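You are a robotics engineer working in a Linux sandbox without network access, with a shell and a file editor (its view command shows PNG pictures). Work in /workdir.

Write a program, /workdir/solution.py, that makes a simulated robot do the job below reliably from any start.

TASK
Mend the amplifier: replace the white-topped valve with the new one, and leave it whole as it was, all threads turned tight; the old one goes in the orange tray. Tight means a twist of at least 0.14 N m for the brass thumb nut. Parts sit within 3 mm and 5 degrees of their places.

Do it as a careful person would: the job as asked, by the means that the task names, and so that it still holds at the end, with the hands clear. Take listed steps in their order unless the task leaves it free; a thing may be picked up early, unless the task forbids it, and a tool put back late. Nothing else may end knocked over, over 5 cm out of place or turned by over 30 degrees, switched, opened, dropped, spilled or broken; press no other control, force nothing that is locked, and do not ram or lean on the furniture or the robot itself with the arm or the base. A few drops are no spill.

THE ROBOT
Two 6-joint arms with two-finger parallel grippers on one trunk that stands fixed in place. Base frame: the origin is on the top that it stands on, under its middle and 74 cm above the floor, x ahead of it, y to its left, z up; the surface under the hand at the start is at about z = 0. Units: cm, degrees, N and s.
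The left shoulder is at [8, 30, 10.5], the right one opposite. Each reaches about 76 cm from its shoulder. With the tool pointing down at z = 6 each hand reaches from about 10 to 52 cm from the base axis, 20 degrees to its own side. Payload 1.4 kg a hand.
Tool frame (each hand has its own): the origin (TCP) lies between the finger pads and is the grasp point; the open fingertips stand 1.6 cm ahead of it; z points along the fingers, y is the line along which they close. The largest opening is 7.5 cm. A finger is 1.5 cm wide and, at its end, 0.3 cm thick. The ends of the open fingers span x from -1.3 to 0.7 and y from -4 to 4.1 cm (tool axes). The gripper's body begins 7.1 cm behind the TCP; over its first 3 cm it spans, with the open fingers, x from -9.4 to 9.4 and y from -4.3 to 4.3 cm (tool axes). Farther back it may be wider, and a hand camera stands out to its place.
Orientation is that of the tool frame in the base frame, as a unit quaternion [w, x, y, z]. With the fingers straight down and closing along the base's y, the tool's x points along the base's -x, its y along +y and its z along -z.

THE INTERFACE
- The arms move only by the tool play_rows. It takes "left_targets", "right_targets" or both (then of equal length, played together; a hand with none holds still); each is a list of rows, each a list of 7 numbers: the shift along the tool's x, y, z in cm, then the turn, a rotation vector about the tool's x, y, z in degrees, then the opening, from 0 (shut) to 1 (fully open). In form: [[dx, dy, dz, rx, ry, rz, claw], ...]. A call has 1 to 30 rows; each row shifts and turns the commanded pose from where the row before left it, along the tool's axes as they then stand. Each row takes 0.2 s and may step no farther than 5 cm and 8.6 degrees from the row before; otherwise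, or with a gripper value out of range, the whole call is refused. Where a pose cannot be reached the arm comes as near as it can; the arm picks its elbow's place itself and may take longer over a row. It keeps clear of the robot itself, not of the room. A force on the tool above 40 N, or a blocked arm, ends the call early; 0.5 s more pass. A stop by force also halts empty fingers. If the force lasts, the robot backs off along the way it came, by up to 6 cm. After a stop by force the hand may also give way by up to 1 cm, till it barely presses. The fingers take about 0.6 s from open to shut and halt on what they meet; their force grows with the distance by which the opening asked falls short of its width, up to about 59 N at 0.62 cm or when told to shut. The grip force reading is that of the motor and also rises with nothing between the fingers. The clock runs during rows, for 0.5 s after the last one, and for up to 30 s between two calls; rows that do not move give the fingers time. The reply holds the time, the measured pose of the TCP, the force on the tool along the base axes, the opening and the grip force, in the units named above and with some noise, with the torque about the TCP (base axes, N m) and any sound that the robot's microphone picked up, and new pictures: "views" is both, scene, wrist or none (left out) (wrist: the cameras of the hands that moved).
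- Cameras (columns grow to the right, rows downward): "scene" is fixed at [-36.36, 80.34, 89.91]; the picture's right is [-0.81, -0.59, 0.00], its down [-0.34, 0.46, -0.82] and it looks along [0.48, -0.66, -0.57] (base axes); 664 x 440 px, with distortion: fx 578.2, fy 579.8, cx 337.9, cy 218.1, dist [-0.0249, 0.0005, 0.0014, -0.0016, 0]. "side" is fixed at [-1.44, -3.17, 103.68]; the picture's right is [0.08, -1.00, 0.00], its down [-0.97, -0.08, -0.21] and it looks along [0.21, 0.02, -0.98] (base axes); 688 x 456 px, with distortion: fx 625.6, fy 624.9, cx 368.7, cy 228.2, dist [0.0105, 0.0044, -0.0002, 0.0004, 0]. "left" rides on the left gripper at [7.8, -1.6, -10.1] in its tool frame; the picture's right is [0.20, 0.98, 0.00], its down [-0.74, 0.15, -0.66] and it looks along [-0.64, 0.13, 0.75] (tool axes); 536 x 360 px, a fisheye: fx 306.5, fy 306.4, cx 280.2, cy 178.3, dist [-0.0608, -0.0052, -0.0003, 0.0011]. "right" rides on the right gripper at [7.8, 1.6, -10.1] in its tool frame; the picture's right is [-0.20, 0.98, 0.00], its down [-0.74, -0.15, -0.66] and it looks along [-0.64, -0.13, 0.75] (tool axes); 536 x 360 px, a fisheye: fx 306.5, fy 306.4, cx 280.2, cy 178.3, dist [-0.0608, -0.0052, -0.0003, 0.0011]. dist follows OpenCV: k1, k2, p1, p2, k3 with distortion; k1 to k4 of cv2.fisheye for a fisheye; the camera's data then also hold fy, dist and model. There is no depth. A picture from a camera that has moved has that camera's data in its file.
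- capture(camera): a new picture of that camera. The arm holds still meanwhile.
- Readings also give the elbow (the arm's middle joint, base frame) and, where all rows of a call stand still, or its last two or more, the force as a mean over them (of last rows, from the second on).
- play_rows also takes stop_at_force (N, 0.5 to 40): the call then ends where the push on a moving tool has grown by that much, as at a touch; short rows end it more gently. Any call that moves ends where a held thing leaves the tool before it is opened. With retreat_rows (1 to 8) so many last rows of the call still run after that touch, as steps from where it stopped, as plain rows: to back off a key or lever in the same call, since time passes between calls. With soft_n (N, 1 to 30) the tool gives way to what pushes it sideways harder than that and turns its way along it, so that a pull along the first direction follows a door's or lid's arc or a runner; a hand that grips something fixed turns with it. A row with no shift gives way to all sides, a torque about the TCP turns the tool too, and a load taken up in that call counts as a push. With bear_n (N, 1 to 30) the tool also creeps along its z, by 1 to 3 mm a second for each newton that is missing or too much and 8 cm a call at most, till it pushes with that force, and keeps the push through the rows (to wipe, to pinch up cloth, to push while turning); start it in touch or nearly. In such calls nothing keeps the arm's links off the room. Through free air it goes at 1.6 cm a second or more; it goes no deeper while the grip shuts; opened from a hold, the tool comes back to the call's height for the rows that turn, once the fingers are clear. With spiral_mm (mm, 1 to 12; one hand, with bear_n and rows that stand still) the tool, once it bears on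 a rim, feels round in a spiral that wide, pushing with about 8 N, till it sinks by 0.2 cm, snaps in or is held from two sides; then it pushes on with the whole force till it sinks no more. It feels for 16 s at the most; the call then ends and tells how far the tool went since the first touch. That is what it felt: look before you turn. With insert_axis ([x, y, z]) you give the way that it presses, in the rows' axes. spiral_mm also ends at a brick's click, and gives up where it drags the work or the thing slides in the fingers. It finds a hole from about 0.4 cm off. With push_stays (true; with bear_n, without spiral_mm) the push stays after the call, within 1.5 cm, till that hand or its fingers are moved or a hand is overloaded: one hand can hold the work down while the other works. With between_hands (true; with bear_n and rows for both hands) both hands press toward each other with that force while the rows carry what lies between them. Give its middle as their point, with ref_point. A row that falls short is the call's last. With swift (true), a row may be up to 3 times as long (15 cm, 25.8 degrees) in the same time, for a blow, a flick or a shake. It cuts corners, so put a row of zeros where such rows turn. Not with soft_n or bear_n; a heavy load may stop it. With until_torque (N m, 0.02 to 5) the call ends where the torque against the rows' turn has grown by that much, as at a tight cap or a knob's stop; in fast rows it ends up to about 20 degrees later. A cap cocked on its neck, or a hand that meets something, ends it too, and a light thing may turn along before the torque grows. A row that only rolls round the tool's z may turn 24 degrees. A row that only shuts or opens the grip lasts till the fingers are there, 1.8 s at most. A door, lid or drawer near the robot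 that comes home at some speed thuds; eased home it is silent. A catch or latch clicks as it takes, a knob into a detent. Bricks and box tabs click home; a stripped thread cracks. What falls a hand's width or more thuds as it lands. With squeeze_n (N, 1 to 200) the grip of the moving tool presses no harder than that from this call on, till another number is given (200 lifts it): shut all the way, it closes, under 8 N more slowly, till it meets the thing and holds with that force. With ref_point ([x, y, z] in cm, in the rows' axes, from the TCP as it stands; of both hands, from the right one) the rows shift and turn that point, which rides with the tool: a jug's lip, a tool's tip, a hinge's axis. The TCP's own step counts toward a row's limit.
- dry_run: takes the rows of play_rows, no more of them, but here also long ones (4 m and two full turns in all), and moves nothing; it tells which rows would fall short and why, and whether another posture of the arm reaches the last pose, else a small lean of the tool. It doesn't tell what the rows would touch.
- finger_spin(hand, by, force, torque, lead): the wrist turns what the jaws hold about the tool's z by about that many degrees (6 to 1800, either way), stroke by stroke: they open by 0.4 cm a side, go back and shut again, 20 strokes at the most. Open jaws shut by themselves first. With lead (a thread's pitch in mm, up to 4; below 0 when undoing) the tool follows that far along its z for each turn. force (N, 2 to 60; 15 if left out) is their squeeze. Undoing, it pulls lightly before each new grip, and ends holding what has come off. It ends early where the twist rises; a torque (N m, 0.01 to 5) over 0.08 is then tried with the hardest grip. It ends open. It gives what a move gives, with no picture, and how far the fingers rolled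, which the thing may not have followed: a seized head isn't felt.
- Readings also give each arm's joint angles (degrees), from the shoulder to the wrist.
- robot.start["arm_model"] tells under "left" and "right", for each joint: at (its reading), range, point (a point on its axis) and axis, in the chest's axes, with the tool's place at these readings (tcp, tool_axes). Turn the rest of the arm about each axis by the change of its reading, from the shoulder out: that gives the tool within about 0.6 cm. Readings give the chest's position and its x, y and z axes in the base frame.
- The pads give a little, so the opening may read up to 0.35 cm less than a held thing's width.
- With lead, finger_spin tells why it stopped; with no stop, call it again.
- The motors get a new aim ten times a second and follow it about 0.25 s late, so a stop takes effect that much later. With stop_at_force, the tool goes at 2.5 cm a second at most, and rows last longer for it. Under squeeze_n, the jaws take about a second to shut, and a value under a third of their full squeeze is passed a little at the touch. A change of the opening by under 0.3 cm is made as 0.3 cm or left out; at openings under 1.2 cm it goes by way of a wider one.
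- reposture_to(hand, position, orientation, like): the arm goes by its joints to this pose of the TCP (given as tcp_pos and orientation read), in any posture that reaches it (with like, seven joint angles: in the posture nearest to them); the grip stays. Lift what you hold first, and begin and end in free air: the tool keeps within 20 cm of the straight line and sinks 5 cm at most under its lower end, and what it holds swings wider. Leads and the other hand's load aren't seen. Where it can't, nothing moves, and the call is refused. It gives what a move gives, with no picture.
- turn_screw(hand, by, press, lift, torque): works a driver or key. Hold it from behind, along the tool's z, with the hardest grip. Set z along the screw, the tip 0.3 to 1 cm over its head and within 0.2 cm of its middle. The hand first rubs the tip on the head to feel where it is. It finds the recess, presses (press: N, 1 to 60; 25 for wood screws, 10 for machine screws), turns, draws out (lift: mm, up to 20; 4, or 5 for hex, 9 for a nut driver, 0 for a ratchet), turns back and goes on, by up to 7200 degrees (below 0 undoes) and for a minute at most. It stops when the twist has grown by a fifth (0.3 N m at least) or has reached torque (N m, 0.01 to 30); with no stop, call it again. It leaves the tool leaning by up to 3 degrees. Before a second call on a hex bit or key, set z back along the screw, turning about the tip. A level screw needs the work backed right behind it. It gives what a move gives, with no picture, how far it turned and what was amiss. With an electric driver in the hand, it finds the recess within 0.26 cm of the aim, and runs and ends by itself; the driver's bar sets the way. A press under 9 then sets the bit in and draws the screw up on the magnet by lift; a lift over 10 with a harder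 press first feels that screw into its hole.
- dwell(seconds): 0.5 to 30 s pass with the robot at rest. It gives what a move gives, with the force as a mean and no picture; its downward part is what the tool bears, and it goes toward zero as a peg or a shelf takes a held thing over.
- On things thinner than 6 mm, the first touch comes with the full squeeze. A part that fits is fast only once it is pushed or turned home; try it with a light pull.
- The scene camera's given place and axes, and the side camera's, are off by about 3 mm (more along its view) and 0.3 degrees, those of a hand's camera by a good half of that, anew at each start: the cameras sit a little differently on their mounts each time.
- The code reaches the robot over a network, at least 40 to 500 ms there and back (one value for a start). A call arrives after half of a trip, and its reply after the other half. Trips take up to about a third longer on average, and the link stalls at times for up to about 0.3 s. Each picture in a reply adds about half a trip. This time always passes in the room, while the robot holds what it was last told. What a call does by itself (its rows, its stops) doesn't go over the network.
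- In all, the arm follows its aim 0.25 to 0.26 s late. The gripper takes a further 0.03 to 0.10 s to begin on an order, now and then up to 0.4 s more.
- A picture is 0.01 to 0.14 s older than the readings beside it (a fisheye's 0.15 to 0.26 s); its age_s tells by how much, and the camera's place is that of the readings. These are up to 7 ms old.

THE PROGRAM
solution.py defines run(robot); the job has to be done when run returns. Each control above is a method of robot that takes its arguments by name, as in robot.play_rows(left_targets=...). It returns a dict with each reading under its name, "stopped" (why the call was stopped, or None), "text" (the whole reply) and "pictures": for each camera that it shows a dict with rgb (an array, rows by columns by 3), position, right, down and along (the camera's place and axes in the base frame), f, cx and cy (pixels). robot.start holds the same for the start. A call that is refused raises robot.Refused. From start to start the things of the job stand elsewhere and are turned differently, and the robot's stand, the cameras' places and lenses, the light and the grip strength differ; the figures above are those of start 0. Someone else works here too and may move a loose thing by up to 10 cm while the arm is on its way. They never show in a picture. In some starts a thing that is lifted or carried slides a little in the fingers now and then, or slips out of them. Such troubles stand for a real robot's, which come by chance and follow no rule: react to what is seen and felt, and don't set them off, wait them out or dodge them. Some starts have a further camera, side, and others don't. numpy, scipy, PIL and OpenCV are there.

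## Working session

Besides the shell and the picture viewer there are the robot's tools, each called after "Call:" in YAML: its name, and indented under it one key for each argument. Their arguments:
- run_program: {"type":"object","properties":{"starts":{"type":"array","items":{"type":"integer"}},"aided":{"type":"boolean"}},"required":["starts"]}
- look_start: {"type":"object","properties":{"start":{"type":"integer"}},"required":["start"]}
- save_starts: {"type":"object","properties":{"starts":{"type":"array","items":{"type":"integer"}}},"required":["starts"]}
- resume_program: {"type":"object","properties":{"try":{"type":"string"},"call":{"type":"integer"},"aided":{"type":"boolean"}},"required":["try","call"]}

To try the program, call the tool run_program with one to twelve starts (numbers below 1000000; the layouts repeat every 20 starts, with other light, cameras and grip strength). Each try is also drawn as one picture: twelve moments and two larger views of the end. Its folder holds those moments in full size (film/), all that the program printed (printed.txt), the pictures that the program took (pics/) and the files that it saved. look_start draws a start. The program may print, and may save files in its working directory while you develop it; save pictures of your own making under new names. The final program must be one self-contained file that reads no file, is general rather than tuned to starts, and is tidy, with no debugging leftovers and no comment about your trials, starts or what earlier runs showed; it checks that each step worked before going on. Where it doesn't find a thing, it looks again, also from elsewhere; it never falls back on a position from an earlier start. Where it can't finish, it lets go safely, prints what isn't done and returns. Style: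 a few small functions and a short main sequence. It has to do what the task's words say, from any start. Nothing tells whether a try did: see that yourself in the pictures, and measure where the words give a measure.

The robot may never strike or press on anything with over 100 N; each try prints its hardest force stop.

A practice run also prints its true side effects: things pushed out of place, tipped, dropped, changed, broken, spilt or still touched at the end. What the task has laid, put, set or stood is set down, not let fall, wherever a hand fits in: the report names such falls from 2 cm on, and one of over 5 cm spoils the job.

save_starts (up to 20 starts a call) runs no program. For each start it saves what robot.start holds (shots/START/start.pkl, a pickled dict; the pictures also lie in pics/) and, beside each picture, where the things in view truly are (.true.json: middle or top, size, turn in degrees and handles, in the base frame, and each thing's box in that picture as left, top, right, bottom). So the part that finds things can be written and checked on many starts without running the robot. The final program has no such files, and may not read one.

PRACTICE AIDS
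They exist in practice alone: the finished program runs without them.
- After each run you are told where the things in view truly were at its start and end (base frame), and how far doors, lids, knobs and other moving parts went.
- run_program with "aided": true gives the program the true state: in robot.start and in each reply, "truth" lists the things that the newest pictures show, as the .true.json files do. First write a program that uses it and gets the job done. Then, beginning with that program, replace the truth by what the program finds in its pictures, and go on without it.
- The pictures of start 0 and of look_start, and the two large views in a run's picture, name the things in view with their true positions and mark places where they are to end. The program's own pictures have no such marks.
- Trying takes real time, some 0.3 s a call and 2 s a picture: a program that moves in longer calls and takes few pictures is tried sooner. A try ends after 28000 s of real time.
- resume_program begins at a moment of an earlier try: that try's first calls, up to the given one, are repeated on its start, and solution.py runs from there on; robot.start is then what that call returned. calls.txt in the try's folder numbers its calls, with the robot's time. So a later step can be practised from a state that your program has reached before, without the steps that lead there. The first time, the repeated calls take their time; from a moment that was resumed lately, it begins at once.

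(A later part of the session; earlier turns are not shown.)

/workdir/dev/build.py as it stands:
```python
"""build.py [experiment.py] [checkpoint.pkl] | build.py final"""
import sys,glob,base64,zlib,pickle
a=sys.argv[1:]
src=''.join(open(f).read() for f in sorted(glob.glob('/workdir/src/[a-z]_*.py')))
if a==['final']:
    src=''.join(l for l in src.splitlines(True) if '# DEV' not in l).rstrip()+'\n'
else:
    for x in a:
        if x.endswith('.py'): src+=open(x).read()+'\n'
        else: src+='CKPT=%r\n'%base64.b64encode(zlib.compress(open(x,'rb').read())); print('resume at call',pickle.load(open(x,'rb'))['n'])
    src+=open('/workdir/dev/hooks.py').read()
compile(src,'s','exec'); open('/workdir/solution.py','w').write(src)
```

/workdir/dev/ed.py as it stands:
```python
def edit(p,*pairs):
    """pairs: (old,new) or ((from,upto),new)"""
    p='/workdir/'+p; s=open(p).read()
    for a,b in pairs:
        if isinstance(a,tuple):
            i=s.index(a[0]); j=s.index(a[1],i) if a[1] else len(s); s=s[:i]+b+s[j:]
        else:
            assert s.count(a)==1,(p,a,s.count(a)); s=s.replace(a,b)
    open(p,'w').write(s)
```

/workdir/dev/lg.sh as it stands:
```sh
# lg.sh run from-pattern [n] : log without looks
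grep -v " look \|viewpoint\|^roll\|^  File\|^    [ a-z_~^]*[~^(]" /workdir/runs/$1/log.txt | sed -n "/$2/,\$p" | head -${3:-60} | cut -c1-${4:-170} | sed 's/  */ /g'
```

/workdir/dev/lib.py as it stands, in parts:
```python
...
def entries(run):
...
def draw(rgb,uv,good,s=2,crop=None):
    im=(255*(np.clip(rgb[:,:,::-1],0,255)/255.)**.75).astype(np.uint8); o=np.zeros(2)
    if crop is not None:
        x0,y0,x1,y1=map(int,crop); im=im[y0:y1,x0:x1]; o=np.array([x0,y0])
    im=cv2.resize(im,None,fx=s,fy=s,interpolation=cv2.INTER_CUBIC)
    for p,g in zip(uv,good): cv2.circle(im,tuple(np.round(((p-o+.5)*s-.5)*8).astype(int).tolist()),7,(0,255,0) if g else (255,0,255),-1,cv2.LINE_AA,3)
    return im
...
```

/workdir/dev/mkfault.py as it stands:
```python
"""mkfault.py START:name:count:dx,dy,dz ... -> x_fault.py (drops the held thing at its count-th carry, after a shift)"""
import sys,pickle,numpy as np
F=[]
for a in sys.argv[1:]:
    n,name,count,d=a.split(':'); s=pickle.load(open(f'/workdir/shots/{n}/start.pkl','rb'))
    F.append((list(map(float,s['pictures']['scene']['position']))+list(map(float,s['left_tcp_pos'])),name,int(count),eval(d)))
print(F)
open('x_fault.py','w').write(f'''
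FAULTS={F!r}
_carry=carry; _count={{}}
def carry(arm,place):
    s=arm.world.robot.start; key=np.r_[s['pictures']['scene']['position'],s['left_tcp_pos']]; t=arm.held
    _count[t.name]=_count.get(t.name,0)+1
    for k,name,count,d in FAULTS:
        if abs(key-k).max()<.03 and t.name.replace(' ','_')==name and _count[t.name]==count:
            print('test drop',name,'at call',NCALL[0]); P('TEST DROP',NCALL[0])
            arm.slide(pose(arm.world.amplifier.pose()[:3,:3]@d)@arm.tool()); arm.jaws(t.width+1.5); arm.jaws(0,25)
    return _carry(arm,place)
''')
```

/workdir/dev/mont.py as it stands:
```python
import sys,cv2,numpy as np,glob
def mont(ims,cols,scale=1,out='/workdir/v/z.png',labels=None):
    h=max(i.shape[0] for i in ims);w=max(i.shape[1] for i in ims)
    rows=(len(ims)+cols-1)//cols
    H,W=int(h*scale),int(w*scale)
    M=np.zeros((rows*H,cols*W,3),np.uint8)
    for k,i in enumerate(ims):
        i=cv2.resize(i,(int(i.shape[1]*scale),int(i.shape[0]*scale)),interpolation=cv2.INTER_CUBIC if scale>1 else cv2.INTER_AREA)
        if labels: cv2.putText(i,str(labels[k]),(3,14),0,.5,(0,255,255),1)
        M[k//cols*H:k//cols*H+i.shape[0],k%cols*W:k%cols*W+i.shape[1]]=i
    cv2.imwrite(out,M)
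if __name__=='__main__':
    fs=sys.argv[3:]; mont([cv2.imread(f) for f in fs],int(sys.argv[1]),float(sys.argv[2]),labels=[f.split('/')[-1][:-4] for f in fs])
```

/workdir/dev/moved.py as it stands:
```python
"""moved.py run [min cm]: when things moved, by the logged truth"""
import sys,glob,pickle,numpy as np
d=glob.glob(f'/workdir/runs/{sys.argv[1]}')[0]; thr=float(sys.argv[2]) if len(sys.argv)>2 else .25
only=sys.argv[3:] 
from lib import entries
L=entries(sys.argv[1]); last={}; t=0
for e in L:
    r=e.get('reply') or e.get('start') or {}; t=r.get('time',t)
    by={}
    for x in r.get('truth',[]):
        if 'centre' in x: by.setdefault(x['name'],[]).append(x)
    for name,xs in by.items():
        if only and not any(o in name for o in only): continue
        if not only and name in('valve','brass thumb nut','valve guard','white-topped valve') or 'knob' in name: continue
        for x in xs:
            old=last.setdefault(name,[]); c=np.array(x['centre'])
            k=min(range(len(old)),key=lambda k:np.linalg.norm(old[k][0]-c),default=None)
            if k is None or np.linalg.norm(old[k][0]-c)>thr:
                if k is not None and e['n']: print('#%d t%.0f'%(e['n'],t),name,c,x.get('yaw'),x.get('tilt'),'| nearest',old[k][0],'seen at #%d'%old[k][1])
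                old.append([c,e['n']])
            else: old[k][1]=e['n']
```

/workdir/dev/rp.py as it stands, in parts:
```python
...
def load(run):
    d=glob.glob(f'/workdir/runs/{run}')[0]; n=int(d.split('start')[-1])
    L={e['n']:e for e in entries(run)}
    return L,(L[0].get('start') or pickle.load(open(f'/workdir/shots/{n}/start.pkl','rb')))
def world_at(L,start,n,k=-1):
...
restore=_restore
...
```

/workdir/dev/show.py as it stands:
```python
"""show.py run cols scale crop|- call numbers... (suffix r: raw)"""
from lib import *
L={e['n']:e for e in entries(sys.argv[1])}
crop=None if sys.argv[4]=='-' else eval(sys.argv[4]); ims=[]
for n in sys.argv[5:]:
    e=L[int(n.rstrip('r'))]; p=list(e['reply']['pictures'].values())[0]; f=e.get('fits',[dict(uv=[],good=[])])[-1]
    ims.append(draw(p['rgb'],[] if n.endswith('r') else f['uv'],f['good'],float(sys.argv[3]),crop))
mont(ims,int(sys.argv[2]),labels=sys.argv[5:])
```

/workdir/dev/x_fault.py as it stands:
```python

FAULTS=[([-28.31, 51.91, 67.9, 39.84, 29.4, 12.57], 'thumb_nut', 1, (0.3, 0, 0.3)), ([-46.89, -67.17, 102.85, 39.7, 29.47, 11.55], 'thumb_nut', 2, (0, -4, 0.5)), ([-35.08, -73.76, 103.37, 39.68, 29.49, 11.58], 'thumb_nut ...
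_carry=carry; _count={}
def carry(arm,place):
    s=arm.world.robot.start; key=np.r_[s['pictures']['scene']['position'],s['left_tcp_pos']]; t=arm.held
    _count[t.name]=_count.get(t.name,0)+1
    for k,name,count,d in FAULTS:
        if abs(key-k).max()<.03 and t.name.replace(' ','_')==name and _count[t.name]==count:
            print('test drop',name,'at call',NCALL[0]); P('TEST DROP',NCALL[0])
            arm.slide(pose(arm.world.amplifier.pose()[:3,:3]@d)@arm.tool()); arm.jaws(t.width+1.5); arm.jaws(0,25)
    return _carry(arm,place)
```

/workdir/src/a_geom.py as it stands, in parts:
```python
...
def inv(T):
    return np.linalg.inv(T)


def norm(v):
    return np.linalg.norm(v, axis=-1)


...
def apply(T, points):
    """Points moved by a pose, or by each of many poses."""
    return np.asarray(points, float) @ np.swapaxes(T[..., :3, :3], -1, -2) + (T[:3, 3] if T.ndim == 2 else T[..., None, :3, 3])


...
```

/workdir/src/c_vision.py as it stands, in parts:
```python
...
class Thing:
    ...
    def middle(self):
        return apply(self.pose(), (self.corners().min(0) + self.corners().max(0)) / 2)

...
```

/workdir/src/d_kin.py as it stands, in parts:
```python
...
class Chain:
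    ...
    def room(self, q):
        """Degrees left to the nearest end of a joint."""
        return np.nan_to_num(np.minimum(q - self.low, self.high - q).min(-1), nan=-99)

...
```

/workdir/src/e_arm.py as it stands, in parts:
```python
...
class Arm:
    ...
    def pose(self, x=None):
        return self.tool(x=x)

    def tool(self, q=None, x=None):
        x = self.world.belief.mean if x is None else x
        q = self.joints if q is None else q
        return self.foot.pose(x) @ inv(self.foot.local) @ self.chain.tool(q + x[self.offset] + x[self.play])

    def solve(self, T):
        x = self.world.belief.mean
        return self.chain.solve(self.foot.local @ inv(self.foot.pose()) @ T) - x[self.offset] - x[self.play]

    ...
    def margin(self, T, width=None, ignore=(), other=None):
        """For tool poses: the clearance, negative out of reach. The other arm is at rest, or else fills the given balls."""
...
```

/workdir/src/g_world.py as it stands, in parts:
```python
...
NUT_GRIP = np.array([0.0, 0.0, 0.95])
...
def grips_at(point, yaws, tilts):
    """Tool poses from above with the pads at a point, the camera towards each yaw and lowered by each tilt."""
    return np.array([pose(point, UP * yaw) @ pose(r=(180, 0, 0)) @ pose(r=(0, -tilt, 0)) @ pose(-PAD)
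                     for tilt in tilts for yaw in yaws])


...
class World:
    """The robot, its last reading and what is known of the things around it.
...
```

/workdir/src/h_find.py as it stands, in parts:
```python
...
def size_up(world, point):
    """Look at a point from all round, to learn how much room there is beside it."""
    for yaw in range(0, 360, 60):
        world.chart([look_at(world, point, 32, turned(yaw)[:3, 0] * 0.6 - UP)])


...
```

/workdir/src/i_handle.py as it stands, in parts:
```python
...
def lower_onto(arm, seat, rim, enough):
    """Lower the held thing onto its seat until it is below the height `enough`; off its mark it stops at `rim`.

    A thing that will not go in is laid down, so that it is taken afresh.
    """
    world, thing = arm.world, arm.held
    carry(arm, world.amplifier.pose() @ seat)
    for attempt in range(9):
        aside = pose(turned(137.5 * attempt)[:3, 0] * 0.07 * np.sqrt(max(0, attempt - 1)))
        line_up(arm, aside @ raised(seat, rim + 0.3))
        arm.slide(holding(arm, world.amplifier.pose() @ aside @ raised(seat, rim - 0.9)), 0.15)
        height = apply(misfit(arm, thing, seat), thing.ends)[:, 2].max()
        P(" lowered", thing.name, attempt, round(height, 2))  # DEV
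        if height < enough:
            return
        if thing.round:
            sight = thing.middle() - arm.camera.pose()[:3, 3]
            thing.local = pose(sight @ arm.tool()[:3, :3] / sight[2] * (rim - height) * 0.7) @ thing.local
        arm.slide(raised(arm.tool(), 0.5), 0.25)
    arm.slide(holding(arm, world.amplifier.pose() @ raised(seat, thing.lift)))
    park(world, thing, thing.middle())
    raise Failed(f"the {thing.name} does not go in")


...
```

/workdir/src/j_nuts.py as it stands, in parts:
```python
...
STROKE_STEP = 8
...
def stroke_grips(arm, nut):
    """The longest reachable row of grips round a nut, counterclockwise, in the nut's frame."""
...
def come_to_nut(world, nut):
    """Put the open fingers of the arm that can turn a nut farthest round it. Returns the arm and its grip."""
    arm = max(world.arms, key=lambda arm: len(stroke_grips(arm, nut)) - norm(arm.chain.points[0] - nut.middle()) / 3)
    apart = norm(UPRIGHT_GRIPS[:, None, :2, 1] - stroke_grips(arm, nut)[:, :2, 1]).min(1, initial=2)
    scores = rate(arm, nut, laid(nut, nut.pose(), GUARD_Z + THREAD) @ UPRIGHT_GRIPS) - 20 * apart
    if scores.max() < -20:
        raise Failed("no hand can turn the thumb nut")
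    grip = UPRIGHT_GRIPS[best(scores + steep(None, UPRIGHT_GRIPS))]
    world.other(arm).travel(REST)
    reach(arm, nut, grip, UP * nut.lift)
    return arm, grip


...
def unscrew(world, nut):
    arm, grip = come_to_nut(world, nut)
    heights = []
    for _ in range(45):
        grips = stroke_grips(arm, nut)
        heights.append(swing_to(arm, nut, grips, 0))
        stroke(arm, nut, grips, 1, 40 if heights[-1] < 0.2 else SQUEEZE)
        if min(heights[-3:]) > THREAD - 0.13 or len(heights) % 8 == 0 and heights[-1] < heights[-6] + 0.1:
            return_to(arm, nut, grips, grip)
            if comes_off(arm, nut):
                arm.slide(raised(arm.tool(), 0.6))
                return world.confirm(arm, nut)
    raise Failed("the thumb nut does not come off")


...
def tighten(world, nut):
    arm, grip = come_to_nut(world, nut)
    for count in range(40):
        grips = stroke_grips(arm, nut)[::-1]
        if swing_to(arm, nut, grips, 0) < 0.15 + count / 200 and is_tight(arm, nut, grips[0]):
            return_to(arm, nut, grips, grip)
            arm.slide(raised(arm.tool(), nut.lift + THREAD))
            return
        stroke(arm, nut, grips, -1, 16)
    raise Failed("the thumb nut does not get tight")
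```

```bash
cd /workdir; cat src/c_vision.py | sed -n 1,260p
```

```text
# ---------------------------------------------------------------- seeing

GAMMA = 2.0


class Belief:
    """The joint Gaussian estimate of all errors, in blocks of six numbers."""

    def __init__(self):
        self.mean, self.cov = np.zeros(0), np.zeros((0, 0))

    def add(self, sigma):
        block = np.arange(6) + len(self.mean)
        self.mean, self.cov = np.pad(self.mean, (0, 6)), np.pad(self.cov, (0, 6))
        self.forget(block, sigma)
        return block

    def forget(self, block, sigma, keep=0.0):
        """Keep only a share of what is known of a block; the rest is drawn anew with this spread."""
        keep = np.broadcast_to(keep, 6)
        self.mean[block] *= keep
        self.cov[block] *= keep[:, None]
        self.cov[:, block] *= keep
        self.loosen(block, sigma * np.sqrt(1 - keep ** 2))

    def loosen(self, block, sigma, axes=np.eye(6)):
        self.cov[np.ix_(block, block)] += axes * np.square(sigma) @ axes.T + 1e-8 * np.eye(6)

    def save(self):
        return self.mean.copy(), self.cov.copy()

    def restore(self, saved):
        self.mean, self.cov = saved[0].copy(), saved[1].copy()


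class Thing:
    """A rigid thing, placed in the base frame or on a parent (another thing or a hand)."""

    def __init__(self, name, solids, belief, **traits):
        self.name, self.solids, self.belief = name, solids, belief
        self.block, self.local, self.parent = belief.add(np.zeros(6)), None, None
        self.round, self.keyed, self.cast = False, False, 0
        self.__dict__.update(traits)

    def put(self, local, sigma=np.zeros(6), parent=None):
        self.local, self.parent = local, parent
        self.belief.forget(self.block, np.zeros(6))
        self.loosen(sigma)

    def move_to(self, parent, sigma):
        """From now on the thing rides on this parent."""
        self.put(inv(parent.pose()) @ self.pose() if parent else self.pose(), sigma, parent)

    def loosen(self, sigma, frame=None):
        """Allow for an unknown shift and turn about the axes of a frame (by default the thing's own)."""
        D = np.eye(4) if frame is None else inv(self.pose()) @ frame
        axes = np.kron(np.eye(2), D[:3, :3])
        axes[:3, 3:] = np.radians(np.cross(D[:3, 3], D[:3, :3].T).T)
        axes[5] *= not self.round
        self.belief.loosen(self.block, sigma, axes)

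    def relative(self, x=None):
        error = (self.belief.mean if x is None else x)[self.block]
        return self.local @ pose(error[:3], error[3:])

    def pose(self, x=None):
        return self.parent.pose(x) @ self.relative(x) if self.parent else self.relative(x)

    def corners(self):
        return np.vstack([solid.points for solid in self.solids])

    def middle(self):
        return apply(self.pose(), (self.corners().min(0) + self.corners().max(0)) / 2)

    def blocks(self):
        return [*self.block, *(self.parent.blocks() if self.parent else [])]


def tones(rgb):
    """Brightness, redness and yellowness on a log scale, where differences do not depend on light and cast."""
    r, g, b = np.moveaxis(np.log(np.asarray(rgb, np.float32) + 14), -1, 0)
    return np.stack([(r + g + b) * 0.1, r - g, g - b], -1)


def sample(image, uv):
    flat = uv.reshape(len(uv), -1, 2).astype(np.float32)
    values = cv2.remap(image, flat, None, cv2.INTER_LINEAR, borderMode=cv2.BORDER_REPLICATE)
    return values.reshape(uv.shape[:-1] + image.shape[2:])


class View:
    """A picture, its lens, the camera (a Thing) that took it and the balls (x, y, z, radius) that stand in its way."""

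    def __init__(self, picture, camera, balls):
        self.rgb = cv2.GaussianBlur(np.asarray(picture["rgb"], np.float32), (0, 0), 0.6)
        self.tones = tones(self.rgb) - camera.cast
        self.light = cv2.GaussianBlur((np.asarray(picture["rgb"], np.float32) / 255) ** GAMMA, (0, 0), 0.6)
        self.size = np.array(self.rgb.shape[1::-1])
        self.focal = np.array([picture["f"], picture.get("fy", picture["f"])])
        self.middle = np.array([picture["cx"], picture["cy"]])
        self.dist = np.asarray(picture.get("dist", np.zeros(5)), float)
        self.fisheye = picture.get("model") == "fisheye"
        self.camera, self.eye = camera, camera.pose()
        self.centres, self.radii = apply(inv(self.eye), balls[:, :3]), balls[:, 3]

    def pixels(self, points):
        """Pixels of points given in the camera's frame."""
        k, flat = self.dist, points[..., :2]
        if self.fisheye:
            t = np.arctan2(norm(flat), points[..., 2])[..., None]
            xy = unit(flat) * t * np.polyval([*k[3::-1], 1], np.minimum(t * t, 3))
        else:
            xy = flat / np.maximum(points[..., 2:], 1e-3)
            r = np.minimum(np.sum(xy * xy, -1, keepdims=True), 2)
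            xy = xy * (np.polyval([k[4], k[1], k[0], 1], r) + 2 * (xy @ k[[3, 2]])[..., None]) + r * k[[3, 2]]
        return xy * self.focal + self.middle

    def rays(self, uv):
        K = np.array([[self.focal[0], 0, self.middle[0]], [0, self.focal[1], self.middle[1]], [0, 0, 1]])
        undistort = cv2.fisheye.undistortPoints if self.fisheye else cv2.undistortPoints
        xy = undistort(np.asarray(uv, float).reshape(-1, 1, 2), K, self.dist)[:, 0]
        return unit(np.c_[xy, np.ones(len(xy))])

    def shows(self, uv, border=4):
        inside = ((uv > border) & (uv < self.size - 1 - border)).all(-1)
        return inside & (norm((uv - self.middle) / self.focal) < 0.93)

    def probe(self, image, points):
        """What an image of this view holds at points of the room, and whether they lie in it."""
        uv = self.pixels(apply(inv(self.eye), points))
        return sample(image, uv), self.shows(uv)


def first_hits(view, things, uv):
    """For each pixel the nearest solid (None for the table or an arm) and its distance."""
    rays, eye = view.rays(uv), view.camera.pose()
    along = rays @ view.centres.T
    blocked = (along > 0) & (norm(view.centres) ** 2 - along ** 2 < view.radii ** 2)
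    solids, depths = [None], [np.where(blocked, along, 1e4).min(1)]
    for thing in things:
        C = inv(thing.pose()) @ eye
        local = rays @ C[:3, :3].T
        for solid in thing.solids:
            solids.append(solid)
            depths.append(solid.depth(C[:3, 3], local))
    return np.array(solids, object)[np.argmin(depths, 0)], np.min(depths, 0)


class Outline:
    """The visible outline of some things in a view, with the change of colour expected across it."""

    def __init__(self, view, things, scene):
        self.view, self.things = view, list(things)
        rows = []
        for k, thing in enumerate(things):
            C = inv(view.camera.pose()) @ thing.pose()
            eye = inv(C)[:3, 3]
            for solid in (s for s in thing.solids if s.seen):
                points, along = solid.outline(eye, 4 * norm(solid.centre - eye) / view.focal[0])
                uv = view.pixels(apply(C, np.stack([points, points + along * 0.01, points * 0.99 + solid.centre * 0.01])))
                out = unit(uv[1] - uv[0])[:, ::-1] * [1, -1]
                out *= np.sign(np.sum(out * (uv[0] - uv[2]), 1))[:, None]
                rows.append((points, uv[0], out, np.full(len(out), k), np.full(len(out), solid), norm(points - eye)))
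        points, uv, out, owner, solid, depth = map(np.concatenate, zip(*rows))
        keep = view.shows(uv)
        hit, far = first_hits(view, scene, np.clip(np.vstack([uv - out * 0.7, uv + out * 2]), 0, view.size))
        (inner, outer), far = hit.reshape(2, -1), far[len(uv):]
        inside = np.array([s.colour for s in solid])
        outside = np.array([s.colour if s else "table" for s in outer])
        jump = tones([COLOURS[c] for c in inside]) - tones([COLOURS[c] for c in outside])
        keep &= (inner == solid) & (norm(jump) > 0.1) & (outside != "glass") & (far > depth - 1)
        self.points, self.out, self.owner, self.solid = points[keep], out[keep], owner[keep], solid[keep]
        self.jump, self.shiny = jump[keep], (np.isin(inside, SHINY) | np.isin(outside, SHINY))[keep]

    def pixels(self, x=None):
        to_camera = inv(self.view.camera.pose(x))
        T = np.array([to_camera @ thing.pose(x) for thing in self.things])[self.owner]
        return self.view.pixels(np.einsum("nij,nj->ni", T[:, :3, :3], self.points) + T[:, :3, 3])

    def jacobian(self, x, free):
        uv = self.pixels(x)
        return uv, np.stack([self.pixels(x + 1e-3 * step) - uv for step in np.eye(len(x))[free]], -1) * 1e3

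    def agreement(self, image, uv, gap):
        """How well (0 to 1) the colours to both sides of the pixels uv[..., point, :] fit the outline."""
        seen = sample(image, uv - self.out * gap) - sample(image, uv + self.out * gap)
        size = np.maximum(norm(self.jump), 0.1)
        along = np.sum(seen * self.jump, -1) / size
        fit = along * np.abs(along) / (norm(seen) + 1e-6) / size
        return np.clip(np.where(self.shiny, np.maximum(fit, np.minimum(norm(seen) * 3, 0.5)), fit) * 1.4, 0, 1)

    def edges(self, uv, reach):
        """The offset in pixels from each point to the fitting edge nearby, and the trust in it."""
        offsets = np.arange(-reach - 0.5, reach + 0.6, 0.5)
        line = uv + offsets[:, None, None] * self.out
        slope = norm(sample(self.view.light, line + self.out * 0.7) - sample(self.view.light, line - self.out * 0.7))
        before, here, after = slope[:-2], slope[1:-1], slope[2:]
        trust = self.agreement(self.view.tones, line[1:-1], 1.6) * here / (here + 0.012) * (here >= before) * (here > after)
        best = (trust * here ** 0.3 * np.exp(-(offsets[1:-1, None] / reach) ** 2)).argmax(0), np.arange(len(uv))
        peak = 0.25 * (after - before)[best] / np.maximum((2 * here - before - after)[best], 1e-3)
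        return offsets[1:-1][best[0]] + np.clip(peak, -0.25, 0.25), trust[best]


def search(outline, belief, free, rounds=7, tries=500):
    """Move the estimate to where the outline fits best, by ever narrower random draws from the prior."""
    uv, J = outline.jacobian(belief.mean, free)
    root = np.linalg.cholesky(belief.cov[np.ix_(free, free)] + 1e-9 * np.eye(len(free)))
    _, gain, modes = np.linalg.svd(J.reshape(-1, len(free)) @ root / np.sqrt(len(uv)), full_matrices=False)
    basis = root @ modes[gain > 1].T
    if gain[0] < 1.5:
        return
    moves, gain = (J @ basis).reshape(-1, basis.shape[1]).T, gain[gain > 1]
    rng, elite = np.random.default_rng(0), np.zeros((1, len(gain)))
    for spread in np.geomspace(1.3 * gain[0], 0.8, rounds):
        blur = np.clip(spread / 3, 1, 4)
        draws = elite[rng.integers(len(elite), size=tries)] + rng.normal(size=(tries, len(gain))) * np.minimum(spread / gain, 1.3)
        draws = np.vstack([elite, draws])
        image = cv2.GaussianBlur(outline.view.tones, (0, 0), blur * 0.7)
        score = outline.agreement(image, uv + (draws @ moves).reshape(len(draws), -1, 2), 1.5 * blur).mean(1)
        elite = draws[np.argsort(0.002 * np.sum(draws ** 2, 1) - score)[:12]]
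    belief.mean[free] += basis @ elite[0]


def fit(view, things, scene, belief):
    """Update the belief from one view. Returns for each thing the share of its outline found, and its length.

    Blur makes a thing look a little larger or smaller all round, so that part of the misses is not used.
    """
    outline = Outline(view, things, scene)
    free = np.unique(view.camera.blocks() + [i for thing in things for i in thing.blocks()])
    prior, P = belief.mean.copy(), belief.cov[:, free]
    if len(outline.owner) >= 8:
        search(outline, belief, free)
    for reach, tolerance, renew in ((4, 2.0, True), (2.5, 1.0, False), (2, 0.6, True)):
        outline = Outline(view, things, scene) if renew else outline
        if len(outline.owner) < 8:
            belief.mean = prior
            return [(0.0, 0)] * len(things)
        uv, J = outline.jacobian(belief.mean, free)
        H = np.einsum("ni,nik->nk", outline.out, J)
        miss, trust = outline.edges(uv, reach)
        wanted = miss + H @ (belief.mean - prior)[free]
        for _ in range(5):
            weights = (outline.owner == np.arange(len(things))[:, None]) * trust / (1 + (miss / tolerance) ** 2) ** 2
            weighted = H.T * weights.sum(0) - (weights @ H).T / (weights.sum(1) + 1) @ weights
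            gain = P @ inv(np.eye(len(free)) + weighted @ H @ P[free])
            belief.mean = prior + gain @ weighted @ wanted
            miss = wanted - H @ (belief.mean - prior)[free]
    shrink = gain @ weighted @ H @ P.T
    belief.cov = belief.cov - (shrink + shrink.T) / 2
    found = (np.abs(miss) < 1) & (trust > 0.2)
    view.last = outline, miss, trust  # DEV
    return [(found[outline.owner == k].sum() / max(1, n), n) for k, n in enumerate(np.bincount(outline.owner, minlength=len(things)))]
```

```bash
cd /workdir/dev
cat > a3.py <<'E'
from lib import *
ims=[];lab=[]
for run,ns in (('021_start22',(1127,1142)),('021_start27',(448,450)),('021_start25',(644,650))):
    L={e['n']:e for e in entries(run)}
    for n in ns:
        e=L[n]; p=list(e['reply']['pictures'].values())[0]; ims.append(draw(p['rgb'],[],[],0.95,None)); lab.append(str(n))
        print(run,n,[(x['centre'],x['yaw'],x['tilt']) for x in e['reply']['truth'] if x['name'] in ('valve guard','brass thumb nut') and 'centre' in x])
mont(ims,2,labels=lab)
E
python3 a3.py
```

```text
021_start22 1127 []
021_start22 1142 []
021_start27 448 [([28.3, -29.9, 2.4], 177.0, 23), ([25.5, 17.9, 0.8], 49.0, 0), ([27.9, -24.3, 0.8], -82.0, 0)]
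021_start27 450 [([28.3, -29.9, 2.4], 177.0, 23), ([25.5, 17.9, 0.8], 49.0, 0), ([27.9, -24.3, 0.8], -82.0, 0)]
021_start25 644 []
021_start25 650 []
```

View /workdir/v/z.png

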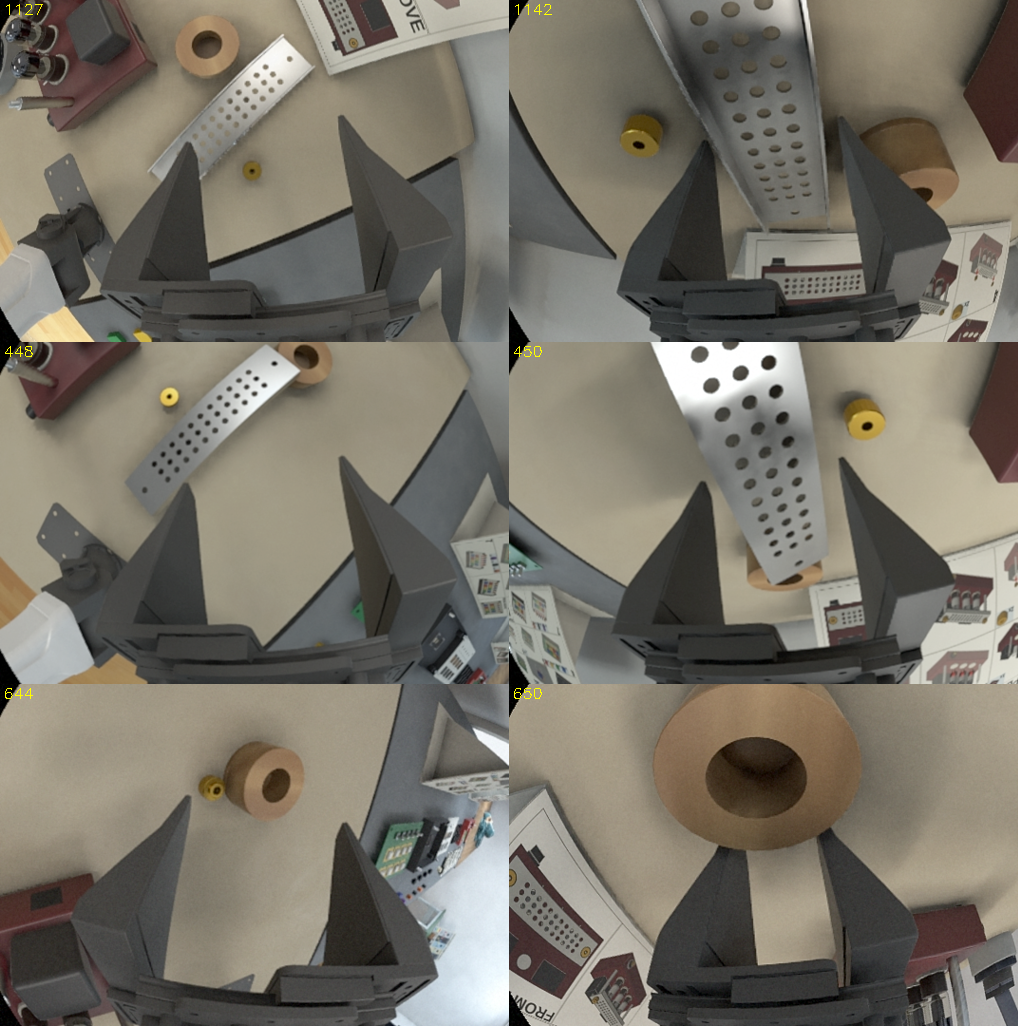

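```bash
cd /workdir/dev; bash lg.sh 021_start22 "plug_in 0" 120 130 | grep "lowered\|direct\|MISHAP\|heard" | cut -c1-110 | head -24; grep "^roll" ../runs/021_start22/log.txt | cut -c1-110; sed -n '/plug_in 0/,$p' ../runs/021_start22/log.txt | grep -B2 "lowered new" | grep -v lowered | cut -c1-110 | head -8; echo; bash lg.sh 021_start27 "slipped out" 20 130 | grep -v "ampl\|misfit" | head -12; python3 moved.py 021_start27 0.25 "white-topped valve" "orange tray" | cut -d'|' -f1 | tail -12
```

```text
direct new valve -inf left [ 0.26 -0.26 8.25] tilt 10 [13.77 -5.96 4. ] lean 0
direct new valve -inf left [0.21 0.6 2.11] tilt 138 [13.77 -5.96 4. ] lean 0
direct new valve -1.64 left [ 0.29 -0.34 8.16] tilt 10 [13.77 -5.96 4. ] lean 0
 lowered new valve 0 1.64
 lowered new valve 1 1.68
 lowered new valve 2 1.34
 lowered new valve 3 1.71
 lowered new valve 4 1.3
 lowered new valve 5 1.74
 lowered new valve 6 1.77
 lowered new valve 7 1.35
 lowered new valve 8 1.38
direct new valve 1.37 left [ 0.12 -0.21 7.84] tilt 11 [31.16 -5.42 0.7 ] lean 62
MISHAP the new valve does not go in [('plug_in', 1676), ('lower_onto', 1494)]
direct new valve -inf left [ 0.26 -0.26 8.25] tilt 10 [13.76 -5.99 4. ] lean 0
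direct new valve -inf left [0.95 0.04 3.14] tilt 90 [13.76 -5.99 4. ] lean 0
direct new valve -1.71 right [0.33 0.2 8.29] tilt 10 [13.76 -5.99 4. ] lean 0
 lowered new valve 0 1.05
 #1092 play_rows 1652.8 ['heard: snap']
direct guard -1.44 right [0.37 0. 0.53] tilt 10 [13.75 -5.98 14.8 ] lean 0
direct guard -0.44 right [0.34 0. 0.45] tilt 10 [13.75 -5.98 14.8 ] lean 0
 #1113 play_rows 1685.2 ['heard: thud', 'stopped in row 8 (right hand): the held thing left the tool; the comm
MISHAP the guard slipped out of the fingers [('put_guard_on', 1689), ('lower_onto', 1479), ('carry', 1790), ('
direct guard -1.97 right [0.45 0. 0.49] tilt 15 [13.76 -5.97 14.8 ] lean 0
roll [(156, 102), (126, 18), (89, 294), (80, 192)] [-18.44   9.61  -9.78]
roll [(248, 102), (180, 12), (112, 192), (15, 288)] [-19.26  -5.   -10.08]
roll [(335, 102), (224, 12), (138, 192), (-39, 282)] [-21.02  -4.9  -12.09]
roll [(112, 174), (73, 354), (58, 270), (37, 90)] [-16.81   5.61 -15.15]
roll [(276, 174), (223, 354), (103, 270), (85, 90)] [-20.49  -0.74 -10.4 ]
roll [(409, 180), (329, 0), (155, 270), (134, 90)] [-18.83  -3.88 -10.3 ]
  #786 look le ampli 0.80/482 valve 0.88/96 valve 0.84/61 valve 0.74/61
   misfit [-0.04  0.02  1.64] [ 1.08  0.24 -0.12] [ 2.3 -7.8  8.8]
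--
  #807 look le ampli 0.79/482 valve 0.87/94 valve 0.78/63 valve 0.69/59
   misfit [-0.03  0.1   1.68] [1.02 0.17 0.06] [ 0.7 -4.9  6.2]
--
  #846 look le ampli 0.79/485 valve 0.87/95 valve 0.78/60 valve 0.78/60
   misfit [ 0.13 -0.1   1.34] [ 0.68  0.11 -0.05] [ 1.1 -1.1  5.2]

MISHAP the guard slipped out of the fingers [('put_guard_on', 1689), ('lower_onto', 1479), ('carry', 1790), ('carry', 1421), ('tra
===== put_guard_on 1 t 770.1 call 434
candidates guard [(0.77, 27.0, -30.5, 0), (0.77, 27.5, -30.0, 180), (0.63, 54.5, -21.0, 270), (0.62, 58.0, 27.5, 350)]
recognise guard [0.59]
direct guard -2.11 right [0.45 0. 0.49] tilt 15 [22.59 -3.63 14.8 ] lean 0
MISHAP the guard is not where it was [('put_guard_on', 1688), ('bring', 1393), ('pick', 1360), ('reach', 1323), ('confirm', 1019)]
===== put_guard_on 2 t 793.3 call 450
candidates guard [(0.78, 27.5, -30.0, 0), (0.78, 28.0, -29.5, 180), (0.65, 54.0, 36.5, 270), (0.65, 54.0, 46.5, 270)]
recognise guard [0.28]
recognise guard [0.26]
recognise guard [0.25]
recognise guard [0.28]
#309 t577 white-topped valve [23.  -3.2 10.7] -102.0 0 
#310 t578 white-topped valve [23.1 -3.1 12.4] -102.0 0 
#312 t580 white-topped valve [22.2 -2.9 12.1] -101.0 0 
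#313 t581 white-topped valve [22.2 -2.8 10.2] -102.0 2 
#315 t590 white-topped valve [47.5 -4.4 21.3] 118.0 44 
#316 t592 white-topped valve [45.4  8.9  6.2] 112.0 55 
#319 t595 white-topped valve [46.1  8.8  5. ] 92.0 70 
#319 t595 orange tray [43.2 10.   1.4] -94.0 0 
#320 t597 white-topped valve [45.8  8.4  4.6] 81.0 77 
#322 t600 white-topped valve [45.6  8.   4. ] 66.0 85 
#322 t600 orange tray [43.3  9.7  1.4] -97.0 0 
#323 t601 white-topped valve [45.4  7.9  2.6] 48.0 105 
```

```bash
cd /workdir/dev; cat > a4.py <<'E'
from rp import *
L,st=load('021_start22')
w,arm,view=world_at(L,st,200); arm=w.arms[1]; nut=w.nuts[1]; print(nut.middle())
grips=np.array([grips_at(NUT_GRIP, range(0, 360, STROKE_STEP), [tilt]) for tilt in range(0, 19, 6)]); T=nut.pose()@grips
def show(f): print('\n'.join(''.join('#' if x else '.' for x in r) for r in f))
for arm in w.arms:
    print(arm.side,'room'); show(arm.chain.room(arm.solve(T))>2)
    print('margin'); show(arm.margin(T,3.5,[nut,w.guard])>.2)
cl=w.clutter; w.clutter=np.full((1,1,1),50.)
for arm in w.arms: print('no clutter'); show(arm.margin(T,3.5,[nut,w.guard])>.2)
E
python3 a4.py; grep -h "^stroke" ../runs/017_start2/log.txt | awk '{print $2,$3}' | uniq -c | tr '\n' ';' | cut -c1-300; echo; for r in ../runs/02[01]_*; do echo -n "${r##*start}:$(grep -h '^stroke' $r/log.txt | awk '{print $3}' | sort -n | head -1) "; done
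```

```text
[ 14.98 -15.73  15.59]
left room
.............................................
.............................................
.............................................
.............................................
margin
.............................................
.............................................
.............................................
.............................................
right room
.............................................
##...............................############
####............................#############
####............................#############
margin
.............................................
###..............................#######....#
####............................#######.....#
####............................#######.....#
no clutter
.............................................
.............................................
.............................................
.............................................
no clutter
.............................................
###..............................############
####............................#############
####............................#############
      2 left 21;      2 left 20;      1 left 21;      1 left 19;      3 left 20;      4 left 19;      4 left 18;      1 right 17;      3 right 16;      5 right 17;      3 right 15;      1 right 16;      2 right 14;      6 right 15;

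10:21 14:18 15:16 17:18 18:19 19:15 23:13 24:15 26:19 29:13 32:9 33:19 14:18 17:18 20:22 21:16 22:5 23:13 25:18 27:18 28:17 30:21 31:20 33:18 
```

```bash
cd /workdir/dev; sed -n '/plug_in 0/,$p' ../runs/021_start22/log.txt | sed -n '/^handover/,/lowered new valve 0/p' | grep -v viewpoint | sed 's/valve 0.00.0//g' | cut -c1-130 | head -20; grep "#108[0-9] look" ../runs/021_start22/log.txt | head -3 | cut -c1-100; python3 - <<'E'
from lib import *
L={e['n']:e for e in entries('021_start22')}
print([n for n in range(770,812) if L[n]['control']=='capture'],[n for n in range(1070,1092) if L[n]['control']=='capture'])
E
python3 show.py 021_start22 3 2.6 "(200,90,360,270)" 784r 786r 786 846r 1082r 1084r
```

```text
handover -5.378451422498934 ('right', 'tilt 135 cam -0.7', array([25.  , -0.51, 22.82]), array([-0.01,  0.99,  0.12]), 'tilt 16 ya
  #733 look ri ampli 0.70/163   valve 0.75/95
  #733 look ri ampli 0.70/163   valve 0.73/96
  #736 look ri ampli 0.80/192   valve 0.71/99
  #736 look ri ampli 0.73/193   valve 0.75/93
  #740 look ri ampli 0.69/167   valve 0.38/80
  #740 look ri ampli 0.69/167   valve 0.65/89
direct new valve -inf left [0.21 0.6  2.11] tilt 138 [13.77 -5.96  4.  ] lean 0
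handover -3.3591788897960604 ('right', 'tilt 138 cam -0.7', array([35.87, -1.75, 19.11]), array([-0.17,  0.73,  0.66]), 'tilt 10 y
  #742 look ri ampli 0.00/0   valve 0.80/82
  #742 look ri ampli 0.00/0   valve 0.74/85
  #744 look le ampli 0.00/0   valve 0.60/60
  #744 look le ampli 0.00/0   valve 0.72/53
  #747 look le ampli 1.00/2   valve 0.55/88
  #747 look le ampli 0.50/2   valve 0.91/89
  #753 look le ampli 0.50/6   valve 0.94/85
direct new valve -1.64 left [ 0.29 -0.34  8.16] tilt 10 [13.77 -5.96  4.  ] lean 0
  #755 look le ampli 0.74/448 valve 0.91/87 valve 0.72/60 valve 0.86/59
  #764 look le ampli 0.76/481 valve 0.87/94 valve 0.77/62 valve 0.66/59
  #764 look le ampli 0.76/481 valve 0.87/94 valve 0.77/62 valve 0.80/59
  #1081 look ri ampli 0.81/529 valve 0.79/76 valve 0.85/71 valve 0.62/69
  #1081 look ri ampli 0.81/530 valve 0.79/76 valve 0.85/71 valve 0.65/69
  #1083 look ri ampli 0.80/537 valve 0.84/76 valve 0.89/70 valve 0.62/69
[775, 784, 786, 796, 805, 807] [1070, 1074, 1079, 1081, 1083, 1085, 1087, 1089, 1091]Traceback (most recent call last):
  File "/workdir/dev/show.py", line 6, in <module>
    e=L[int(n.rstrip('r'))]; p=list(e['reply']['pictures'].values())[0]; f=e.get('fits',[dict(uv=[],good=[])])[-1]
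                               ~~~~~~~~~~~~~~~~~~~~~~~~~~~~~~~~~~~~~^^^
IndexError: list index out of range
```

```bash
cd /workdir/dev; python3 show.py 021_start22 3 2.4 "(190,60,360,240)" 740r 784r 784 846r 1079r 1079
```

```text
(no output)
```

View /workdir/v/z.png

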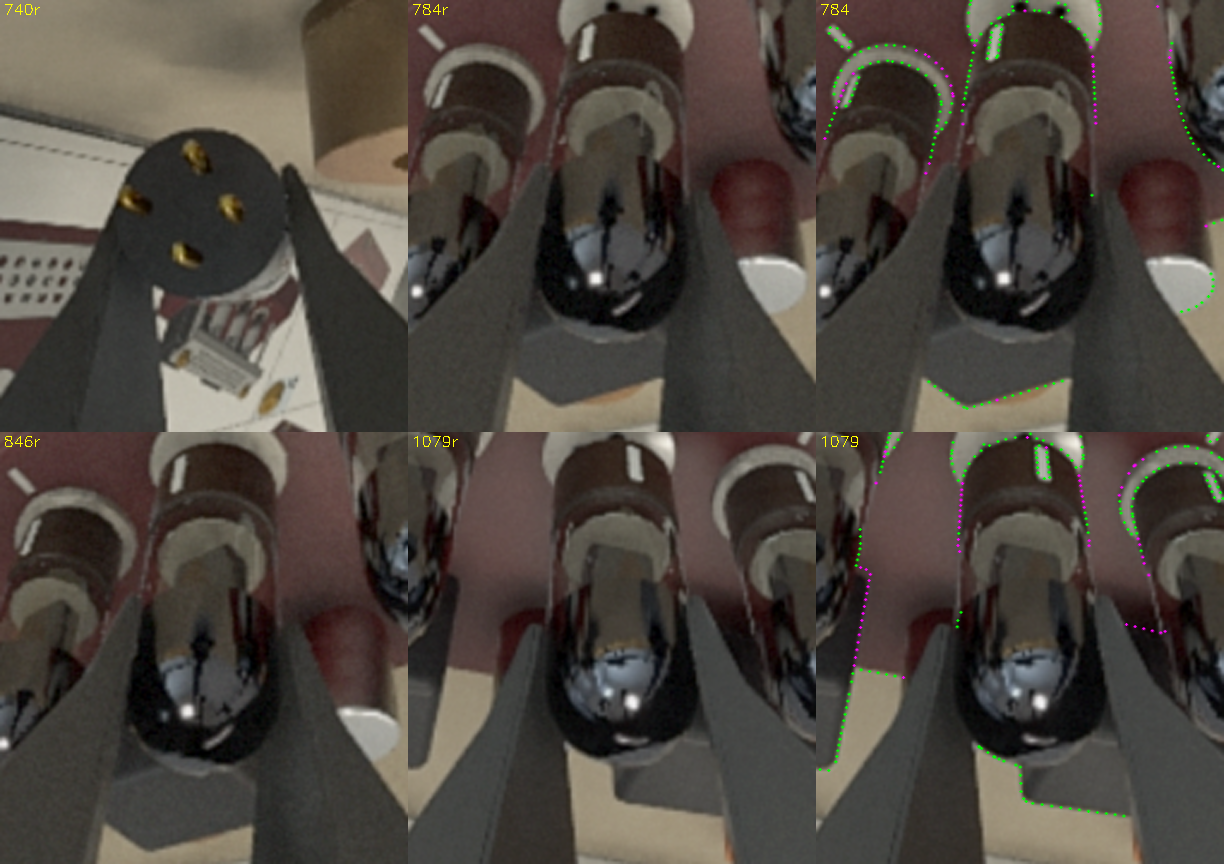

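```bash
cd /workdir/dev; python3 - <<'E'
from ed import *
edit('src/i_handle.py',('        if thing.round:\n            sight','        if thing.round or height > rim:\n            sight'))
edit('src/j_nuts.py',
('''    arm = max(world.arms, key=lambda arm: len(stroke''','''    if max(len(stroke_grips(arm, nut)) for arm in world.arms) < 12:
        size_up(world, nut.middle())
    arm = max(world.arms, key=lambda arm: len(stroke'''),
('for _ in range(45):','for _ in range(70):'),('for count in range(40):','for count in range(70):'),('0.15 + count / 200','0.17 + count / 400'))
E
cat slid.py; timeout 550 python3 slid.py $(cd ../runs; ls -d 019* 020* 021_start{14,17,23,27,30,33}) 2>&1 | cut -c1-130 | head -50
```

```text
"""slid.py run: true position of the held thing in the (estimated) tool frame at each look"""
from rp import *
for run in sys.argv[1:]:
    L,st=load(run)
    class R: start=st
    w=World(R); last=None
    names={'thumb nut':'brass thumb nut','guard':'valve guard','valve':'white-topped valve','new valve':'new valve'}
    for n,e in L.items():
        if 'fits' not in e: continue
        restore(w,e['fits'][-1]['state'])
        held=[a for a in w.arms if a.held]
        if not held: last=None
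        for a in held[:1]:
            t=a.held; tr=[x for x in e['reply'].get('truth',[]) if x['name']==names[t.name] and 'centre' in x]
            if not tr: continue
            x=min(tr,key=lambda x:norm(x['centre']-a.tool()[:3,3])); c=apply(inv(a.tool()),x['centre'])
            if last is None or norm(c-last)>.2: print(run[4:],n,a.side[0],t.name,c,'tilt',x.get('tilt'),'est',apply(inv(a.tool()),t.middle()),'lean %.0f'%lean(t.pose()),'w',a.read('gripper_width'),'' if last is None else 'MOVED %s'%(c-last))
            last=c
start1 178 l thumb nut [-0.28  0.22  1.18] tilt 1 est [-0.25 -0.01  1.16] lean 2 w 1.99 
start1 180 l thumb nut [-0.19 -0.02  1.14] tilt 1 est [-0.28 -0.01  1.2 ] lean 1 w 1.99 MOVED [ 0.09 -0.24 -0.05]
start1 297 r thumb nut [0.   0.3  1.07] tilt 0 est [-0.08  0.    1.15] lean 1 w 1.98 
start1 317 l guard [-0.02  0.06  1.13] tilt 0 est [-0.2  -0.01  1.18] lean 0 w 5.19 
start1 347 r valve [ 0.4  -0.02  3.38] tilt 0 est [0.63 0.01 3.39] lean 1 w 2.75 
start1 349 r valve [ 0.28 -0.02  3.59] tilt 62 est [0.66 0.01 3.23] lean 62 w 2.75 MOVED [-0.12  0.    0.21]
start1 438 l guard [-0.21 -0.02  1.15] tilt 0 est [-0.22 -0.01  1.13] lean 0 w 5.19 
start1 441 l guard [0.36 0.1  1.37] tilt 0 est [ 0.1  -0.01  1.42] lean 0 w 5.19 MOVED [0.57 0.13 0.21]
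start1 472 l thumb nut [-0.11  0.12  1.24] tilt 0 est [-0.08 -0.01  1.28] lean 1 w 1.99 
start1 474 l thumb nut [0.09 0.1  1.18] tilt 0 est [-0.09  0.    1.29] lean 1 w 1.99 MOVED [ 0.2  -0.02 -0.06]
start12 191 l thumb nut [-0.73  0.09  1.4 ] tilt 0 est [-0.26 -0.03  1.3 ] lean 1 w 2.02 
start12 194 l thumb nut [ 0.16 -0.28  1.28] tilt 1 est [-0.24 -0.    1.29] lean 2 w 2.02 MOVED [ 0.88 -0.37 -0.12]
start12 302 r thumb nut [-0.03 -0.45  1.14] tilt 0 est [-0.28  0.    1.22] lean 1 w 2.02 
start12 304 r thumb nut [ 0.26 -0.22  1.15] tilt 0 est [-0.3   0.    1.26] lean 1 w 2.02 MOVED [0.29 0.23 0.01]
start12 322 r guard [ 0.06 -0.49  1.16] tilt 1 est [-0.21  0.01  1.18] lean 0 w 5.18 
start12 324 r guard [-0.56  0.12  1.67] tilt 0 est [-0.21  0.    1.18] lean 0 w 5.18 MOVED [-0.63  0.61  0.51]
Traceback (most recent call last):
  File "/workdir/dev/slid.py", line 4, in <module>
    L,st=load(run)
         ~~~~^^^^^
  File "/workdir/dev/rp.py", line 9, in load
    L={e['n']:e for e in entries(run)}
                         ~~~~~~~^^^^^
  File "/workdir/dev/lib.py", line 11, in entries
    d=glob.glob(f'/workdir/runs/{run}')[0]; f=open(d+'/log.pkl','rb'); L=[]
                                              ~~~~^^^^^^^^^^^^^^^^^^^
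FileNotFoundError: [Errno 2] No such file or directory: '/workdir/runs/019_start13/log.pkl'
```

```bash
cd /workdir/dev; sed -n 8,22p lib.py; cat > slid.py <<'E'
"""slid.py runs: jumps of the held thing's estimated place in the hand"""
from rp import *
for run in sys.argv[1:]:
    try: L,st=load(run)
    except Exception: continue
    class R: start=st
    w=World(R); last=None; out=[]
    for n,e in L.items():
        if 'fits' not in e: continue
        restore(w,e['fits'][-1]['state'])
        held=[a for a in w.arms if a.held]
        if not held: last=None
        for a in held[:1]:
            t=a.held; c=apply(inv(a.tool()),t.middle())
            if last is None: origin='T' if t.middle()[2]<9 else 'A'
            elif last[0] is a and norm(c-last[1])>.28: out.append('%d %s/%s %s'%(n,t.name[:5],origin,(c-last[1]).round(1)))
            last=a,c
    if out: print(run[1:3],run[9:],'; '.join(out[:5]))
E
timeout 570 python3 slid.py $(cd ../runs; ls -d 019* 020* 021_start{14,17,22,23,25,30,33}) 2>&1 | cut -c1-220 | head -30
```

```text
        v=dict.__getitem__(s,k)
        return cv2.imread(v)[:,:,::-1] if k=='rgb' and isinstance(v,str) else v
def entries(run):
    d=glob.glob(f'/workdir/runs/{run}')[0]; f=open(d+'/log.pkl','rb'); L=[]
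    try:
        while 1: L.append(pickle.load(f))
    except (EOFError,pickle.UnpicklingError): pass
    if isinstance(L[0],list): return L[0]
    pics=iter(sorted((p for p in glob.glob(d+'/pics/*.png') if '/000_' not in p),key=lambda p:int(p.split('/')[-1].split('_')[0])))
    for e in L[1:]:
        for c,p in (e['reply'].get('pictures') or {}).items():
            e['reply']['pictures'][c]=Pic(p,rgb=next(pics,None))
    return L
def rpose(r,h):
    w,x,y,z=r[h+'_orientation']; return pose(r[h+'_tcp_pos'],Rotation.from_quat([x,y,z,w]).as_matrix())
19 1 381 new v/T [-0.   0.1 -0.4]; 386 new v/T [0.  0.  0.3]; 441 guard/T [ 0.3 -0.   0.3]
19 7 550 new v/T [ 0.   0.  -0.3]; 676 new v/T [-0.   0.   0.3]; 678 new v/T [ 0.  -0.  -0.3]
20 14 417 valve/A [0.4 0.  0. ]
20 15 297 guard/A [0.2 0.  0.2]; 454 guard/T [ 0.3 -0.   0.4]
20 17 327 valve/A [-0.  -0.1 -0.5]
20 18 323 new v/T [-0.4  0.  -0.2]
20 19 336 guard/A [ 0.5 -0.   0.9]
20 26 301 valve/A [ 0.   0.  -0.3]
20 29 355 guard/A [0.4 0.  0.5]; 1345 thumb/T [0.1 0.  0.3]
20 32 527 new v/T [-0.   0.  -0.3]
21 22 744 new v/T [-0.1  0.2 -0.5]; 747 new v/T [0.1 0.  0.6]; 1008 new v/T [0.  0.  0.5]; 1059 new v/T [ 0.1  0.  -0.3]
21 25 311 valve/A [ 0.1 -0.  -0.6]; 343 new v/T [ 0.2  0.1 -0.2]
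21 30 290 valve/A [-0.  -0.   0.4]; 291 valve/A [ 0.   0.  -0.3]; 329 new v/T [ 0.   0.1 -0.3]; 407 new v/T [ 0.3  0.  -0.6]
```

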